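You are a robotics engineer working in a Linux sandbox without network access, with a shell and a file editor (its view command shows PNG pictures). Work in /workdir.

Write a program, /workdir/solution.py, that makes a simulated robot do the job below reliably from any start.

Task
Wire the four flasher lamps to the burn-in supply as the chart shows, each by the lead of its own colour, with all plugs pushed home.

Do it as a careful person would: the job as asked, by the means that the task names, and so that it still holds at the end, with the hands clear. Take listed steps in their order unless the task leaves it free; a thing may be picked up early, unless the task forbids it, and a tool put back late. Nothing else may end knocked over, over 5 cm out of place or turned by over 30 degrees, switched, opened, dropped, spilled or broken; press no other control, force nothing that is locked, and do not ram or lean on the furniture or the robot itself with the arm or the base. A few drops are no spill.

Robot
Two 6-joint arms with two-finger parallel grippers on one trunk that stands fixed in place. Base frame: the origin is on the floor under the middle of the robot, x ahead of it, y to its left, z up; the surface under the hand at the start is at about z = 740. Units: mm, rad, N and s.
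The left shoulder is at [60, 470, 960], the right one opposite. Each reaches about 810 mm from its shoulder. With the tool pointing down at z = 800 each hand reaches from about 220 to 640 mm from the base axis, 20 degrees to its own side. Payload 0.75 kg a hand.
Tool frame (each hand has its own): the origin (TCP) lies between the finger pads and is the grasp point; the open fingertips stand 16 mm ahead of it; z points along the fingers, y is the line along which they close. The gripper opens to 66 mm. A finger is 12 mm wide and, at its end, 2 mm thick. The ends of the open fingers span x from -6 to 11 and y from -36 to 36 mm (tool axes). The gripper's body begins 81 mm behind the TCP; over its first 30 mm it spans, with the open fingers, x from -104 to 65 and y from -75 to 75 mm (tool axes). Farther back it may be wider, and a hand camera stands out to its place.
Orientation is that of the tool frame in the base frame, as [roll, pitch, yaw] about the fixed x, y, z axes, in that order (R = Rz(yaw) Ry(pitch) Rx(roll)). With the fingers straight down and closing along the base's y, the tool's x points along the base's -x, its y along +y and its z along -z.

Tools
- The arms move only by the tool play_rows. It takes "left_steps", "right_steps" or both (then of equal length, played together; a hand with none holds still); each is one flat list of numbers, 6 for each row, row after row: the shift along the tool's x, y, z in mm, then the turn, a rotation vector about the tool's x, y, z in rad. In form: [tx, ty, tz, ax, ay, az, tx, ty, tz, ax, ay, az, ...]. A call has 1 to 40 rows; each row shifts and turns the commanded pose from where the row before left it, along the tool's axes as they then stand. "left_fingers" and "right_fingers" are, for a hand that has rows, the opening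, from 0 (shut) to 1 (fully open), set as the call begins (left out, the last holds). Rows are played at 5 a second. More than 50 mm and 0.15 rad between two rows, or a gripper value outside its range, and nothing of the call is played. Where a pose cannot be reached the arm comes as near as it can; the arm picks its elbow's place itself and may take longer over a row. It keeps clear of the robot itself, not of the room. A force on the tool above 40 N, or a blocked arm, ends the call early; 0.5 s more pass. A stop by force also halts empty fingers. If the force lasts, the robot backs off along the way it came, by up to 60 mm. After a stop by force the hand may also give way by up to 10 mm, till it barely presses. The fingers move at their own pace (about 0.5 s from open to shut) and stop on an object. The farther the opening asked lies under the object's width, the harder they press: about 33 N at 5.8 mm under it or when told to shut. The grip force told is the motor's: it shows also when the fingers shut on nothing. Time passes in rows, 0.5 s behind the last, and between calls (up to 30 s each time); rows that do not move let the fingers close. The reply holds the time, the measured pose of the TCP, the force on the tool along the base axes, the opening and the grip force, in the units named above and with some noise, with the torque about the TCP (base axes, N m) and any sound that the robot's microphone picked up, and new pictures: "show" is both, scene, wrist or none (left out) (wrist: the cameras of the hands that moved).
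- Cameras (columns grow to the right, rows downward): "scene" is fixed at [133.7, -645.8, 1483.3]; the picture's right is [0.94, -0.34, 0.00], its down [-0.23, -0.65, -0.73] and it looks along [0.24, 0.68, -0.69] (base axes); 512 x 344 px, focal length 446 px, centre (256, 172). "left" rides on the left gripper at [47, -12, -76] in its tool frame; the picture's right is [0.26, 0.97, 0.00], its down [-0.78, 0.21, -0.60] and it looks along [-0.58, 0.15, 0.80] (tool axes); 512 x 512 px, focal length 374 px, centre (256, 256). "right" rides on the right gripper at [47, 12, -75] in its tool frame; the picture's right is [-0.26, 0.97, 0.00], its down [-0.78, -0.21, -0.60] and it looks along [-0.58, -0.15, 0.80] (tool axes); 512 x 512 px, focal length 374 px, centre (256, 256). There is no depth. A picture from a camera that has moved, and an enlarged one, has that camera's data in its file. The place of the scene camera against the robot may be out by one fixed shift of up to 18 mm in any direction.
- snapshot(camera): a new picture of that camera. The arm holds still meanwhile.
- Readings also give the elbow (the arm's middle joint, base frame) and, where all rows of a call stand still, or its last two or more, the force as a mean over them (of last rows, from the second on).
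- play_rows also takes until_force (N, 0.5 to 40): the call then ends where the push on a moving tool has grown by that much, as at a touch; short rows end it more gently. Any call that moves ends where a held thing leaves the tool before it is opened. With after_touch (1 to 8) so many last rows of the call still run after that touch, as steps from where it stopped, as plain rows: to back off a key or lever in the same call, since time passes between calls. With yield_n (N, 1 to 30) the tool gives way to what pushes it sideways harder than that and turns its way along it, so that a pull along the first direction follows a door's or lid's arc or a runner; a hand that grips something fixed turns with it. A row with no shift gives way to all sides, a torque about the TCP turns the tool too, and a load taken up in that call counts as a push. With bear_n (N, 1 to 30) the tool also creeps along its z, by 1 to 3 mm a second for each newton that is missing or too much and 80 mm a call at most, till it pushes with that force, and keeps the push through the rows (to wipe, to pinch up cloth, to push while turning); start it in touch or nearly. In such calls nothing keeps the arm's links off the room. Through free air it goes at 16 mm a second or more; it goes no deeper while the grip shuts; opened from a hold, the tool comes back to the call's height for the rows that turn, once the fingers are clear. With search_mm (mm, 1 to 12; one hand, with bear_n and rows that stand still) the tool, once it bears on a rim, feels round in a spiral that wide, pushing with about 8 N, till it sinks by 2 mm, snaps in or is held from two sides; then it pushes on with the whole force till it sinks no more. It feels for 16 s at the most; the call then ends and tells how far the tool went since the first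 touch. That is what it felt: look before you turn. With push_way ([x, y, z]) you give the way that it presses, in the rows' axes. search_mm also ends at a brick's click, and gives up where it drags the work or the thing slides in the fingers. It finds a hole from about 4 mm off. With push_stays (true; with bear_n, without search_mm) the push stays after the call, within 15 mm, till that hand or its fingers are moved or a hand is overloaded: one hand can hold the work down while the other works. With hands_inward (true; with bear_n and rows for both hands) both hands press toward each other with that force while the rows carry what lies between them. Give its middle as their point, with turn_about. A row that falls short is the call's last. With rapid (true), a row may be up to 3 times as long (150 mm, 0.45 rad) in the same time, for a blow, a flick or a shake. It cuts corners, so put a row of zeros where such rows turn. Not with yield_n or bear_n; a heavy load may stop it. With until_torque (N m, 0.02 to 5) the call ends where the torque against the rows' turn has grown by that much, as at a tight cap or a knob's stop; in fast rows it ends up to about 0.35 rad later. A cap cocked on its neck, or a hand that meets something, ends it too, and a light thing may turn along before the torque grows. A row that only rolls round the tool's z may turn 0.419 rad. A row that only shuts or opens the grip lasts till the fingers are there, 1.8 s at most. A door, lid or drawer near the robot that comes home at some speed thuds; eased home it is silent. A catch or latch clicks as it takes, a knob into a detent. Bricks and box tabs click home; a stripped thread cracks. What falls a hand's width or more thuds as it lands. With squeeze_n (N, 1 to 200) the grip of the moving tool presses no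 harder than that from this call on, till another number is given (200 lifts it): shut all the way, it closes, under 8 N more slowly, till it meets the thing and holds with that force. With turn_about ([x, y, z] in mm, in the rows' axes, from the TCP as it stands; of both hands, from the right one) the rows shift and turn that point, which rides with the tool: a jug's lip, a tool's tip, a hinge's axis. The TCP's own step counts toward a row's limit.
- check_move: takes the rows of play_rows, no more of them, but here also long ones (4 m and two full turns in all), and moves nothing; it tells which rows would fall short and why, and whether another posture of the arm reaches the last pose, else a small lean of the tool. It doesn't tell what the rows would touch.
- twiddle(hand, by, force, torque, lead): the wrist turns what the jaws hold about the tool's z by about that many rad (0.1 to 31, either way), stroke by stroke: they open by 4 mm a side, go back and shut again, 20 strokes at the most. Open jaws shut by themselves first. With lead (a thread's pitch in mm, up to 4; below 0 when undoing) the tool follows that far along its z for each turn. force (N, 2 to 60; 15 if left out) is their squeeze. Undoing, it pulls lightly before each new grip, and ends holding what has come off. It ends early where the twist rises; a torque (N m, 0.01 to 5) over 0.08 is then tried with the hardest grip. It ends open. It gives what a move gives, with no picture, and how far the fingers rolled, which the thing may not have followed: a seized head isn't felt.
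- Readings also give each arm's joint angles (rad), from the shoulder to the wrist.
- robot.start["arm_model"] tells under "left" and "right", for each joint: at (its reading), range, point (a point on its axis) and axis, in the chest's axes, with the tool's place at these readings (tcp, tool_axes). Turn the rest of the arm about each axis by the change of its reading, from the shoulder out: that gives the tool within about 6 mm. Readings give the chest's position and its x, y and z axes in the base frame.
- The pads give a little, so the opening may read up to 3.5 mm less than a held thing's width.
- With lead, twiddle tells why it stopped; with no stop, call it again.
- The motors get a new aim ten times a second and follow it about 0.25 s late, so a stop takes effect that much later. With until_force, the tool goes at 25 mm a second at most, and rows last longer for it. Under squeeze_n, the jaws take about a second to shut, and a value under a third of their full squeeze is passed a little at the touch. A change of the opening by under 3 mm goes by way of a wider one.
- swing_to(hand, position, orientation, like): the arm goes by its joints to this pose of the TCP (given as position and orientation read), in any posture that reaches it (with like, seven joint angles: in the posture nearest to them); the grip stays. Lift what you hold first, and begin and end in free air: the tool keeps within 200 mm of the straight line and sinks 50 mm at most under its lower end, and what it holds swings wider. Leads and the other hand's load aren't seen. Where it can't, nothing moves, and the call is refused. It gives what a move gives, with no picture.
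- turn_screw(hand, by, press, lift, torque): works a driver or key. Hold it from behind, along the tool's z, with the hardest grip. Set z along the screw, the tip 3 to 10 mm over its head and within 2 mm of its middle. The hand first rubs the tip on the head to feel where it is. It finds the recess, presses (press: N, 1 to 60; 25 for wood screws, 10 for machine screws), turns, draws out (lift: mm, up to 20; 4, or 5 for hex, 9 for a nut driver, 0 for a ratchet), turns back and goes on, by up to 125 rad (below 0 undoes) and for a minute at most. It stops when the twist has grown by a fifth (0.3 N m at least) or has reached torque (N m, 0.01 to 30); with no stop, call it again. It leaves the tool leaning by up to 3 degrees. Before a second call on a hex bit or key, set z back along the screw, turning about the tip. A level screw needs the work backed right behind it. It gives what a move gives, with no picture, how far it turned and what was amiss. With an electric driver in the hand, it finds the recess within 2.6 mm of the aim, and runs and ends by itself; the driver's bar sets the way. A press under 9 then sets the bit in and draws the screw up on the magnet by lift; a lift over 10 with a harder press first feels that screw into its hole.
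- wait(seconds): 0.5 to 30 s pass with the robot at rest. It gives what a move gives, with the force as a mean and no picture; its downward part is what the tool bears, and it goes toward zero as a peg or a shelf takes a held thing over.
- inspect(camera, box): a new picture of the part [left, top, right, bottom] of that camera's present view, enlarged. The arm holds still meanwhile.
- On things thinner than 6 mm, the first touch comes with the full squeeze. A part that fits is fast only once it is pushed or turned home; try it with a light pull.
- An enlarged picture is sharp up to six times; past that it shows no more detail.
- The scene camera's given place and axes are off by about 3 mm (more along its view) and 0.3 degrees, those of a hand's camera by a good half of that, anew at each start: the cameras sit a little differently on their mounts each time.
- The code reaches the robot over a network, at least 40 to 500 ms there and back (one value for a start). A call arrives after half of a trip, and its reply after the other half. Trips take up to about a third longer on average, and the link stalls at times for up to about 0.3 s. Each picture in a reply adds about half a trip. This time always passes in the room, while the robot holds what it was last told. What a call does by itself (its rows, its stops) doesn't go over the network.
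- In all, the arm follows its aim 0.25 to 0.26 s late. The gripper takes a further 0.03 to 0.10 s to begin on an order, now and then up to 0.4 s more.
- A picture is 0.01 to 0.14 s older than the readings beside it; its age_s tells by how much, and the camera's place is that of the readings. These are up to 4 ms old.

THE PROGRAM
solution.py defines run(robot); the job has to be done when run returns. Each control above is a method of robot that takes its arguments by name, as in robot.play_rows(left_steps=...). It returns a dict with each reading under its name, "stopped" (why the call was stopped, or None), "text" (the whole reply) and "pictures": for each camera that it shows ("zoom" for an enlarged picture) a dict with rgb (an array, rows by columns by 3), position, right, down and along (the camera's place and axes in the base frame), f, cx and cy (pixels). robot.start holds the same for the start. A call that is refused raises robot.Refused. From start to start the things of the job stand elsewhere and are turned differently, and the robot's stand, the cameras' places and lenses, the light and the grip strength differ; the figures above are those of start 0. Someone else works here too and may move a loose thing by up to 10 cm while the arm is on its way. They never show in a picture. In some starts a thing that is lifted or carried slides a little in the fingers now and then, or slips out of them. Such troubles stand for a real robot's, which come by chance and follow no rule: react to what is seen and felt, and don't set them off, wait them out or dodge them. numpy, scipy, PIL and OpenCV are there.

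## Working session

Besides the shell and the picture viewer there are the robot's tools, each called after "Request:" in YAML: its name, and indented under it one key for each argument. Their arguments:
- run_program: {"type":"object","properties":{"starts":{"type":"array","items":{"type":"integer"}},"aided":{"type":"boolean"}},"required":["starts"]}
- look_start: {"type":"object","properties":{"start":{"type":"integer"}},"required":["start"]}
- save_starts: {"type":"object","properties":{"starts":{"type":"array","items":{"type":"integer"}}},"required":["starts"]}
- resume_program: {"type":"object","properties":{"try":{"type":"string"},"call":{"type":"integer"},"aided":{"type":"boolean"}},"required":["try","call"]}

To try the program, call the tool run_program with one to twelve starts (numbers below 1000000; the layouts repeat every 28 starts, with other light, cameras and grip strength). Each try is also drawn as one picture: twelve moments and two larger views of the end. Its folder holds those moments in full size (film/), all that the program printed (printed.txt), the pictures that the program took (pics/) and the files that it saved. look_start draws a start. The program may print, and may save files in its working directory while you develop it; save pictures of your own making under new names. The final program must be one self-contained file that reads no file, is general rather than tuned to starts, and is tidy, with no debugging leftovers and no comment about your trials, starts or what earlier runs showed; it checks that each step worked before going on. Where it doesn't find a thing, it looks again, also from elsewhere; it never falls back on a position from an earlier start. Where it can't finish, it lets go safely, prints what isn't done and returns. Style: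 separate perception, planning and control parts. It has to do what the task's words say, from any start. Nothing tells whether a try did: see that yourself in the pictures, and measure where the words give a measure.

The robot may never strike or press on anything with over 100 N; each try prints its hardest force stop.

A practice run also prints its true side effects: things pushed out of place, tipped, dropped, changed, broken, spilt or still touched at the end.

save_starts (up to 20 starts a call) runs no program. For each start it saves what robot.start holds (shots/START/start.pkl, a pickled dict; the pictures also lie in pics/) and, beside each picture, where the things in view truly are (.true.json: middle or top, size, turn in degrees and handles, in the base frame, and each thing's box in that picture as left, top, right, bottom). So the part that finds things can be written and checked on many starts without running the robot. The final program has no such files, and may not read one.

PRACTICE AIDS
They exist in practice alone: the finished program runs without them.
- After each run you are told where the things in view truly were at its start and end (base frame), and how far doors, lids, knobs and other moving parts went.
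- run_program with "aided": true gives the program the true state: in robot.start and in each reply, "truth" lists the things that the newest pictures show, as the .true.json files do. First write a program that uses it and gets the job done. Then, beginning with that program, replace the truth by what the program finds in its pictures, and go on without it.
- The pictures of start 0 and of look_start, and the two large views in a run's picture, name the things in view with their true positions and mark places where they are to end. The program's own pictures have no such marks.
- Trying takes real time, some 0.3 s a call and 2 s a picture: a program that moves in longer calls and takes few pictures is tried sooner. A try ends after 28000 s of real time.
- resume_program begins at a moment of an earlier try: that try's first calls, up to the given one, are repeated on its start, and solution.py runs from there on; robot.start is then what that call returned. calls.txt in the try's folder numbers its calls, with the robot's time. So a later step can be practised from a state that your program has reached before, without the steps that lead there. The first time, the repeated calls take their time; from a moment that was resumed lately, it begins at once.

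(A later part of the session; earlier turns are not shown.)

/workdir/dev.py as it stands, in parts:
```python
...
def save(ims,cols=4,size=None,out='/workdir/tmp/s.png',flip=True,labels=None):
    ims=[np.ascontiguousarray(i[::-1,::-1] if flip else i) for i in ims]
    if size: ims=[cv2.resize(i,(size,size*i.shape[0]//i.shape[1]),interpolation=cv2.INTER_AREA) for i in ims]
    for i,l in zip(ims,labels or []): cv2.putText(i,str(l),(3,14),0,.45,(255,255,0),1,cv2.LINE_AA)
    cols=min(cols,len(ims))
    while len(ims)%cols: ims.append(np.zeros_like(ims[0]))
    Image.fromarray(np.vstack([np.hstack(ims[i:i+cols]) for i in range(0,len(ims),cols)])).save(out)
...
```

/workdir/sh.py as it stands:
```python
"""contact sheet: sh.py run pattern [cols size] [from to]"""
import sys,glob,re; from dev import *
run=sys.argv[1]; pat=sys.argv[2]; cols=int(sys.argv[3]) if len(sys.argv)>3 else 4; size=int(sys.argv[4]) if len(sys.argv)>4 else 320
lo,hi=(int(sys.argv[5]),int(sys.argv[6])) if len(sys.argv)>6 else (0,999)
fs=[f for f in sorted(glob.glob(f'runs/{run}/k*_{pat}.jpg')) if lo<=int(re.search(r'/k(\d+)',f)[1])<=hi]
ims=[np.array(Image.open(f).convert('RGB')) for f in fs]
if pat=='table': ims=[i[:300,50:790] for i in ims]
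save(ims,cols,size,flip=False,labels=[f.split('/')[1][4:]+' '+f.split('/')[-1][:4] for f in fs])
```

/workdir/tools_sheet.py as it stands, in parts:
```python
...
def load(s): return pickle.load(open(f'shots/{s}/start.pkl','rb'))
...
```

Request:
run_program:
  starts: [4,6,8,10,13,15,17,18]

```text
start 4: the program ran to its end; ended at 1541 s after 655 calls; force stops 1, the hardest at 40 N; side effects: none; picture: runs/024_start4/film.png
truly, at the start (base frame, mm): blue lead middle [345.0, 207.0, 742.0]; blue plug middle [321.0, 86.0, 746.0], turned 96.0 degrees; blue plug middle [365.0, 86.0, 746.0], turned 95.0 degrees; yellow lead middle [475.0, 162.0, 742.0]; yellow plug middle [416.0, 57.0, 746.0], turned 69.0 degrees; yellow plug middle [455.0, 38.0, 746.0], turned 63.0 degrees; green lead middle [372.0, -332.0, 743.0]; green plug middle [381.0, -216.0, 746.0], turned -85.0 degrees; green plug middle [425.0, -217.0, 746.0], turned 81.0 degrees; red lead middle [438.0, -170.0, 742.0]; red plug middle [414.0, -62.0, 746.0], turned -56.0 degrees; red plug middle [455.0, -44.0, 746.0], turned -104.0 degrees; yellow fuse middle [439.0, 385.0, 760.0], turned 0.0 degrees; black knob middle [353.0, 415.0, 749.0], turned -90.0 degrees; buzzer middle [439.0, 431.0, 761.0], turned -90.0 degrees; parts holder middle [483.0, 408.0, 748.0], turned -90.0 degrees
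truly, at the end (base frame, mm): blue lead middle [450.0, -151.0, 763.0]; blue plug middle [510.0, -67.0, 778.0], turned -118.0 degrees; blue plug middle [509.0, -299.0, 778.0], turned -91.0 degrees; yellow lead middle [429.0, -95.0, 760.0]; yellow plug middle [509.0, -205.0, 778.0], turned -91.0 degrees; yellow plug middle [510.0, 21.0, 778.0], turned -90.0 degrees; green lead middle [433.0, 7.0, 763.0]; green plug middle [510.0, 115.0, 778.0], turned 1.0 degrees; green plug middle [510.0, -111.0, 778.0], turned 90.0 degrees; red lead middle [448.0, 38.0, 758.0]; red plug middle [509.0, 208.0, 778.0], turned -166.0 degrees; red plug middle [509.0, -24.0, 777.0], turned -99.0 degrees; black knob middle [353.0, 415.0, 749.0], turned -90.0 degrees; buzzer middle [439.0, 431.0, 761.0], turned -90.0 degrees; relay middle [483.0, 431.0, 764.0], turned 90.0 degrees; parts holder middle [483.0, 408.0, 748.0], turned -90.0 degrees
Trying again, as the left arm was stopped: stopped in row 4 (left hand): the held thing left the tool; the commanded pose is now the measured one.
Trying again, as the right arm was stopped: stopped in row 11 (right hand): the force on the tool passed its limit at 40 N (the readings are from after the stop); the commanded pose is now the measured one.
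The plug has come out of the yellow lead's socket on the supply.
The plug has come out of the blue lead's socket on the supply.
All four lamps are wired, and all eight plugs are home.

start 6: the program ran to its end; ended at 972 s after 447 calls; force stops 0; side effects: none; picture: runs/024_start6/film.png
truly, at the start (base frame, mm): blue lead middle [283.0, 346.0, 742.0]; blue plug middle [304.0, 224.0, 746.0], turned 119.0 degrees; blue plug middle [346.0, 240.0, 746.0], turned 119.0 degrees; yellow lead middle [440.0, 211.0, 742.0]; yellow plug middle [429.0, 88.0, 746.0], turned 105.0 degrees; yellow plug middle [473.0, 92.0, 746.0], turned 97.0 degrees; green lead middle [302.0, -87.0, 742.0]; green plug middle [300.0, 36.0, 746.0], turned -96.0 degrees; green plug middle [343.0, 29.0, 746.0], turned -105.0 degrees; red lead middle [399.0, -127.0, 742.0]; red plug middle [376.0, -6.0, 746.0], turned -84.0 degrees; red plug middle [420.0, -6.0, 746.0], turned -95.0 degrees; yellow fuse middle [439.0, 485.0, 760.0], turned 0.0 degrees; orange terminal plug middle [483.0, 485.0, 760.0], turned 90.0 degrees; black knob middle [353.0, 515.0, 749.0], turned -90.0 degrees; timer card middle [525.0, 485.0, 769.0], turned -90.0 degrees
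truly, at the end (base frame, mm): blue lead middle [426.0, -49.0, 754.0]; blue plug middle [510.0, -199.0, 778.0], turned 93.0 degrees; blue plug middle [509.0, 33.0, 778.0], turned 104.0 degrees; yellow lead middle [441.0, 50.0, 762.0]; yellow plug middle [509.0, -105.0, 778.0], turned -91.0 degrees; yellow plug middle [510.0, 121.0, 778.0], turned 153.0 degrees; green lead middle [416.0, 99.0, 763.0]; green plug middle [509.0, -11.0, 777.0], turned 96.0 degrees; green plug middle [509.0, 215.0, 777.0], turned 160.0 degrees; red lead middle [428.0, 176.0, 772.0]; red plug middle [510.0, 310.0, 778.0], turned -89.0 degrees; red plug middle [509.0, 77.0, 777.0], turned -94.0 degrees; scrap tray middle [433.0, -400.0, 755.0], turned -90.0 degrees; timer card middle [525.0, 485.0, 769.0], turned -90.0 degrees; filter guard middle [448.0, -605.0, 830.0], turned -90.0 degrees; parts holder middle [483.0, 508.0, 748.0], turned -90.0 degrees
All four lamps are wired, and all eight plugs are home.

start 8: the program ran to its end; ended at 2688 s after 899 calls; force stops 2, the hardest at 79 N; side effects: none; picture: runs/024_start8/film.png
truly, at the start (base frame, mm): blue lead middle [337.0, 316.0, 742.0]; blue plug middle [294.0, 201.0, 746.0], turned 86.0 degrees; blue plug middle [337.0, 193.0, 746.0], turned 86.0 degrees; yellow lead middle [440.0, 299.0, 742.0]; yellow plug middle [424.0, 177.0, 746.0], turned 103.0 degrees; yellow plug middle [468.0, 179.0, 746.0], turned 94.0 degrees; green lead middle [312.0, -256.0, 742.0]; green plug middle [318.0, -133.0, 746.0], turned -100.0 degrees; green plug middle [361.0, -143.0, 746.0], turned -117.0 degrees; red lead middle [382.0, -88.0, 742.0]; red plug middle [354.0, 36.0, 746.0], turned -90.0 degrees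; red plug middle [397.0, 26.0, 746.0], turned -107.0 degrees
truly, at the end (base frame, mm): blue lead middle [417.0, -79.0, 768.0]; blue plug middle [509.0, -200.0, 778.0], turned -89.0 degrees; blue plug middle [510.0, 33.0, 778.0], turned 89.0 degrees; yellow lead middle [405.0, 5.0, 757.0]; yellow plug middle [510.0, -105.0, 778.0], turned 180.0 degrees; yellow plug middle [509.0, 121.0, 778.0], turned 128.0 degrees; green lead middle [403.0, 98.0, 758.0]; green plug middle [508.0, 215.0, 777.0], turned -112.0 degrees; green plug middle [509.0, -11.0, 778.0], turned -88.0 degrees; red lead middle [405.0, 185.0, 757.0]; red plug middle [510.0, 310.0, 778.0], turned -94.0 degrees; red plug middle [509.0, 77.0, 778.0], turned 162.0 degrees; scrap tray middle [433.0, -400.0, 755.0], turned -90.0 degrees; black knob middle [353.0, 515.0, 749.0], turned -90.0 degrees; parts holder middle [483.0, 508.0, 748.0], turned -90.0 degrees; fume extractor middle [448.0, -605.0, 787.0], turned -90.0 degrees
Trying again, as the lead slipped in the left hand.
The plug has come out of the red lead's socket on the lamp.
Trying again, as the left arm was stopped: stopped in row 3 (left hand): the force on the tool passed its limit at 79 N (the readings are from after the stop); the commanded pose is now the measured one.
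Trying again, as the blue lead is not where it was seen.
Trying again, as the blue lead is not where it was seen.
Trying again, as the blue lead is not where it was seen.
Trying again, as the blue lead is not where it was seen.
Trying again, as the left arm was stopped: stopped in row 1 (left hand): the force on the tool passed its limit at 40 N (the readings are from after the stop); the commanded pose is now the measured one.
Trying again, as the blue lead is not where it was seen.
Trying again, as the blue lead is not where it was seen.
Trying again, as the blue lead is not where it was seen.
Trying again, as the blue lead is not where it was seen.
Trying again, as the blue lead is not where it was seen.
Trying again, as the blue lead is not where it was seen.
Trying again, as the blue lead is not where it was seen.
Trying again, as the blue lead is not where it was seen.
Trying again, as the blue lead is not where it was seen.
All four lamps are wired, and all eight plugs are home.

start 10: the program ran to its end; ended at 819 s after 398 calls; force stops 0; side effects: none; picture: runs/024_start10/film.png
truly, at the start (base frame, mm): blue lead middle [326.0, 328.0, 742.0]; blue plug middle [293.0, 209.0, 746.0], turned 88.0 degrees; blue plug middle [337.0, 205.0, 746.0], turned 116.0 degrees; yellow lead middle [393.0, 289.0, 742.0]; yellow plug middle [401.0, 165.0, 746.0], turned 109.0 degrees; yellow plug middle [443.0, 177.0, 746.0], turned 117.0 degrees; green lead middle [364.0, -200.0, 742.0]; green plug middle [298.0, -96.0, 746.0], turned -65.0 degrees; green plug middle [338.0, -79.0, 746.0], turned -74.0 degrees; red lead middle [409.0, -90.0, 742.0]; red plug middle [427.0, 35.0, 746.0], turned -113.0 degrees; red plug middle [462.0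, 9.0, 746.0], turned -137.0 degrees; yellow fuse middle [439.0, 485.0, 760.0], turned 0.0 degrees; orange terminal plug middle [483.0, 485.0, 760.0], turned 90.0 degrees; buzzer middle [439.0, 531.0, 761.0], turned -90.0 degrees; parts holder middle [483.0, 508.0, 748.0], turned -90.0 degrees
truly, at the end (base frame, mm): blue lead middle [421.0, -75.0, 760.0]; blue plug middle [509.0, 33.0, 778.0], turned 98.0 degrees; blue plug middle [509.0, -200.0, 778.0], turned 87.0 degrees; yellow lead middle [418.0, -22.0, 760.0]; yellow plug middle [509.0, -105.0, 778.0], turned -168.0 degrees; yellow plug middle [510.0, 121.0, 778.0], turned 177.0 degrees; green lead middle [403.0, 101.0, 759.0]; green plug middle [509.0, 215.0, 778.0], turned 172.0 degrees; green plug middle [510.0, -11.0, 778.0], turned 93.0 degrees; red lead middle [406.0, 186.0, 760.0]; red plug middle [510.0, 310.0, 778.0], turned -98.0 degrees; red plug middle [510.0, 77.0, 778.0], turned -90.0 degrees; scrap tray middle [433.0, -400.0, 755.0], turned -90.0 degrees; fume extractor middle [448.0, -605.0, 787.0], turned -90.0 degrees
All four lamps are wired, and all eight plugs are home.

start 13: the program ran to its end; ended at 763 s after 397 calls; force stops 0; side effects: none; picture: runs/024_start13/film.png
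truly, at the start (base frame, mm): blue lead middle [399.0, 259.0, 742.0]; blue plug middle [332.0, 156.0, 746.0], turned 71.0 degrees; blue plug middle [373.0, 139.0, 746.0], turned 74.0 degrees; yellow lead middle [393.0, 128.0, 743.0]; yellow plug middle [395.0, 7.0, 746.0], turned 100.0 degrees; yellow plug middle [438.0, 14.0, 746.0], turned 103.0 degrees; green lead middle [351.0, -97.0, 742.0]; green plug middle [304.0, 4.0, 746.0], turned -44.0 degrees; green plug middle [340.0, 29.0, 746.0], turned -66.0 degrees; red lead middle [394.0, -202.0, 742.0]; red plug middle [414.0, -80.0, 746.0], turned -105.0 degrees; red plug middle [456.0, -95.0, 746.0], turned -114.0 degrees; yellow fuse middle [439.0, 435.0, 760.0], turned 0.0 degrees; orange terminal plug middle [483.0, 435.0, 760.0], turned 90.0 degrees; timer card middle [525.0, 435.0, 769.0], turned -90.0 degrees; parts holder middle [483.0, 458.0, 748.0], turned -90.0 degrees
truly, at the end (base frame, mm): blue lead middle [405.0, -136.0, 757.0]; blue plug middle [510.0, -250.0, 778.0], turned 101.0 degrees; blue plug middle [510.0, -17.0, 778.0], turned -96.0 degrees; yellow lead middle [432.0, 4.0, 762.0]; yellow plug middle [509.0, -154.0, 778.0], turned -180.0 degrees; yellow plug middle [510.0, 71.0, 778.0], turned -175.0 degrees; green lead middle [404.0, 56.0, 758.0]; green plug middle [510.0, 165.0, 778.0], turned 173.0 degrees; green plug middle [510.0, -61.0, 778.0], turned -168.0 degrees; red lead middle [424.0, 110.0, 759.0]; red plug middle [509.0, 259.0, 778.0], turned -86.0 degrees; red plug middle [509.0, 27.0, 777.0], turned -95.0 degrees; yellow fuse middle [439.0, 435.0, 760.0], turned 0.0 degrees; scrap tray middle [433.0, -450.0, 755.0], turned -90.0 degrees; orange terminal plug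 middle [483.0, 435.0, 760.0], turned 90.0 degrees; timer card middle [525.0, 435.0, 769.0], turned -90.0 degrees
Trying again, as the plug lies so in the hand that it can't go into the green lead's socket on the supply.
All four lamps are wired, and all eight plugs are home.

start 15: the program ran to its end; ended at 792 s after 393 calls; force stops 0; side effects: none; picture: runs/024_start15/film.png
truly, at the start (base frame, mm): blue lead middle [347.0, 176.0, 743.0]; blue plug middle [326.0, 54.0, 746.0], turned 89.0 degrees; blue plug middle [370.0, 56.0, 746.0], turned -91.0 degrees; yellow lead middle [383.0, 133.0, 744.0]; yellow plug middle [425.0, 9.0, 746.0], turned 160.0 degrees; yellow plug middle [458.0, 46.0, 746.0], turned -167.0 degrees; green lead middle [339.0, -252.0, 742.0]; green plug middle [293.0, -137.0, 746.0], turned -75.0 degrees; green plug middle [336.0, -128.0, 746.0], turned -85.0 degrees; red lead middle [488.0, -203.0, 742.0]; red plug middle [436.0, -103.0, 746.0], turned -42.0 degrees; red plug middle [472.0, -78.0, 746.0], turned -64.0 degrees
truly, at the end (base frame, mm): blue lead middle [424.0, -103.0, 754.0]; blue plug middle [509.0, -250.0, 777.0], turned 114.0 degrees; blue plug middle [509.0, -17.0, 777.0], turned 105.0 degrees; yellow lead middle [479.0, -16.0, 782.0]; yellow plug middle [508.0, -155.0, 778.0], turned -92.0 degrees; yellow plug middle [510.0, 71.0, 777.0], turned 170.0 degrees; green lead middle [403.0, 52.0, 758.0]; green plug middle [509.0, 165.0, 777.0], turned 155.0 degrees; green plug middle [510.0, -61.0, 778.0], turned -53.0 degrees; red lead middle [405.0, 147.0, 756.0]; red plug middle [509.0, 260.0, 778.0], turned -82.0 degrees; red plug middle [509.0, 27.0, 777.0], turned 112.0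 degrees; scrap tray middle [433.0, -450.0, 755.0], turned -90.0 degrees; timer card middle [525.0, 435.0, 769.0], turned -90.0 degrees; thumb nut middle [448.0, -582.0, 831.0], turned -90.0 degrees
Trying again, as the left arm was stopped: stopped in row 6 (left hand): the held thing left the tool; the commanded pose is now the measured one.
All four lamps are wired, and all eight plugs are home.

start 17: the program ran to its end; ended at 920 s after 400 calls; force stops 0; side effects: none; picture: runs/024_start17/film.png
truly, at the start (base frame, mm): blue lead middle [335.0, 151.0, 742.0]; blue plug middle [299.0, 33.0, 746.0], turned 90.0 degrees; blue plug middle [343.0, 28.0, 746.0], turned 90.0 degrees; yellow lead middle [457.0, 136.0, 742.0]; yellow plug middle [395.0, 35.0, 746.0], turned 64.0 degrees; yellow plug middle [433.0, 13.0, 746.0], turned 60.0 degrees; green lead middle [309.0, -196.0, 742.0]; green plug middle [293.0, -74.0, 746.0], turned -89.0 degrees; green plug middle [336.0, -76.0, 746.0], turned -99.0 degrees; red lead middle [401.0, -210.0, 742.0]; red plug middle [423.0, -89.0, 746.0], turned -105.0 degrees; red plug middle [464.0, -104.0, 746.0], turned -116.0 degrees; yellow fuse middle [439.0, 435.0, 760.0], turned 0.0 degrees; black knob middle [353.0, 465.0, 749.0], turned -90.0 degrees; orange terminal plug middle [483.0, 435.0, 760.0], turned 90.0 degrees; timer card middle [525.0, 435.0, 769.0], turned -90.0 degrees
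truly, at the end (base frame, mm): blue lead middle [405.0, -134.0, 757.0]; blue plug middle [509.0, -250.0, 777.0], turned -167.0 degrees; blue plug middle [510.0, -17.0, 778.0], turned -96.0 degrees; yellow lead middle [408.0, -37.0, 759.0]; yellow plug middle [509.0, -155.0, 778.0], turned -87.0 degrees; yellow plug middle [510.0, 71.0, 777.0], turned 134.0 degrees; green lead middle [404.0, 52.0, 759.0]; green plug middle [510.0, 165.0, 778.0], turned -70.0 degrees; green plug middle [510.0, -61.0, 778.0], turned 79.0 degrees; red lead middle [430.0, 141.0, 764.0]; red plug middle [510.0, 260.0, 778.0], turned 91.0 degrees; red plug middle [510.0, 27.0, 778.0], turned -90.0 degrees; scrap tray middle [433.0, -450.0, 755.0], turned -90.0 degrees; parts holder middle [483.0, 458.0, 748.0], turned -90.0 degrees; thumb nut middle [448.0, -582.0, 831.0], turned -90.0 degrees
All four lamps are wired, and all eight plugs are home.

start 18: the program ran to its end; ended at 1090 s after 500 calls; force stops 1, the hardest at 40 N; side effects: none; picture: runs/024_start18/film.png
truly, at the start (base frame, mm): blue lead middle [329.0, 268.0, 742.0]; blue plug middle [279.0, 155.0, 746.0], turned 83.0 degrees; blue plug middle [321.0, 145.0, 746.0], turned 82.0 degrees; yellow lead middle [459.0, 306.0, 742.0]; yellow plug middle [469.0, 183.0, 746.0], turned 115.0 degrees; yellow plug middle [511.0, 195.0, 746.0], turned 107.0 degrees; green lead middle [454.0, 35.0, 742.0]; green plug middle [368.0, 124.0, 746.0], turned -54.0 degrees; green plug middle [405.0, 149.0, 746.0], turned -60.0 degrees; red lead middle [488.0, -100.0, 743.0]; red plug middle [436.0, -2.0, 746.0], turned -37.0 degrees; red plug middle [470.0, 25.0, 746.0], turned -119.0 degrees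; yellow fuse middle [439.0, 535.0, 760.0], turned 0.0 degrees; orange terminal plug middle [483.0, 535.0, 760.0], turned 90.0 degrees; timer card middle [525.0, 535.0, 769.0], turned -90.0 degrees; buzzer middle [439.0, 581.0, 761.0], turned -90.0 degrees
truly, at the end (base frame, mm): blue lead middle [407.0, -20.0, 759.0]; blue plug middle [509.0, -150.0, 778.0], turned -99.0 degrees; blue plug middle [509.0, 83.0, 778.0], turned 4.0 degrees; yellow lead middle [421.0, 86.0, 761.0]; yellow plug middle [509.0, 171.0, 778.0], turned -42.0 degrees; yellow plug middle [509.0, -55.0, 777.0], turned 75.0 degrees; green lead middle [420.0, 144.0, 764.0]; green plug middle [509.0, 265.0, 778.0], turned 77.0 degrees; green plug middle [509.0, 39.0, 778.0], turned -89.0 degrees; red lead middle [429.0, 244.0, 763.0]; red plug middle [510.0, 360.0, 778.0], turned 85.0 degrees; red plug middle [509.0, 127.0, 778.0], turned 91.0 degrees; scrap tray middle [433.0, -350.0, 755.0], turned -90.0 degrees; fume extractor middle [448.0, -555.0, 787.0], turned -90.0 degrees
Trying again, as the left arm was stopped: stopped in row 1 (left hand): the force on the tool passed its limit at 40 N (the readings are from after the stop); the commanded pose is now the measured one.
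Trying again, as the fingers shut to 0.0 mm, which is not the green lead.
Trying again, as the left hand can't reach a pose on its way.
All four lamps are wired, and all eight plugs are home.
```

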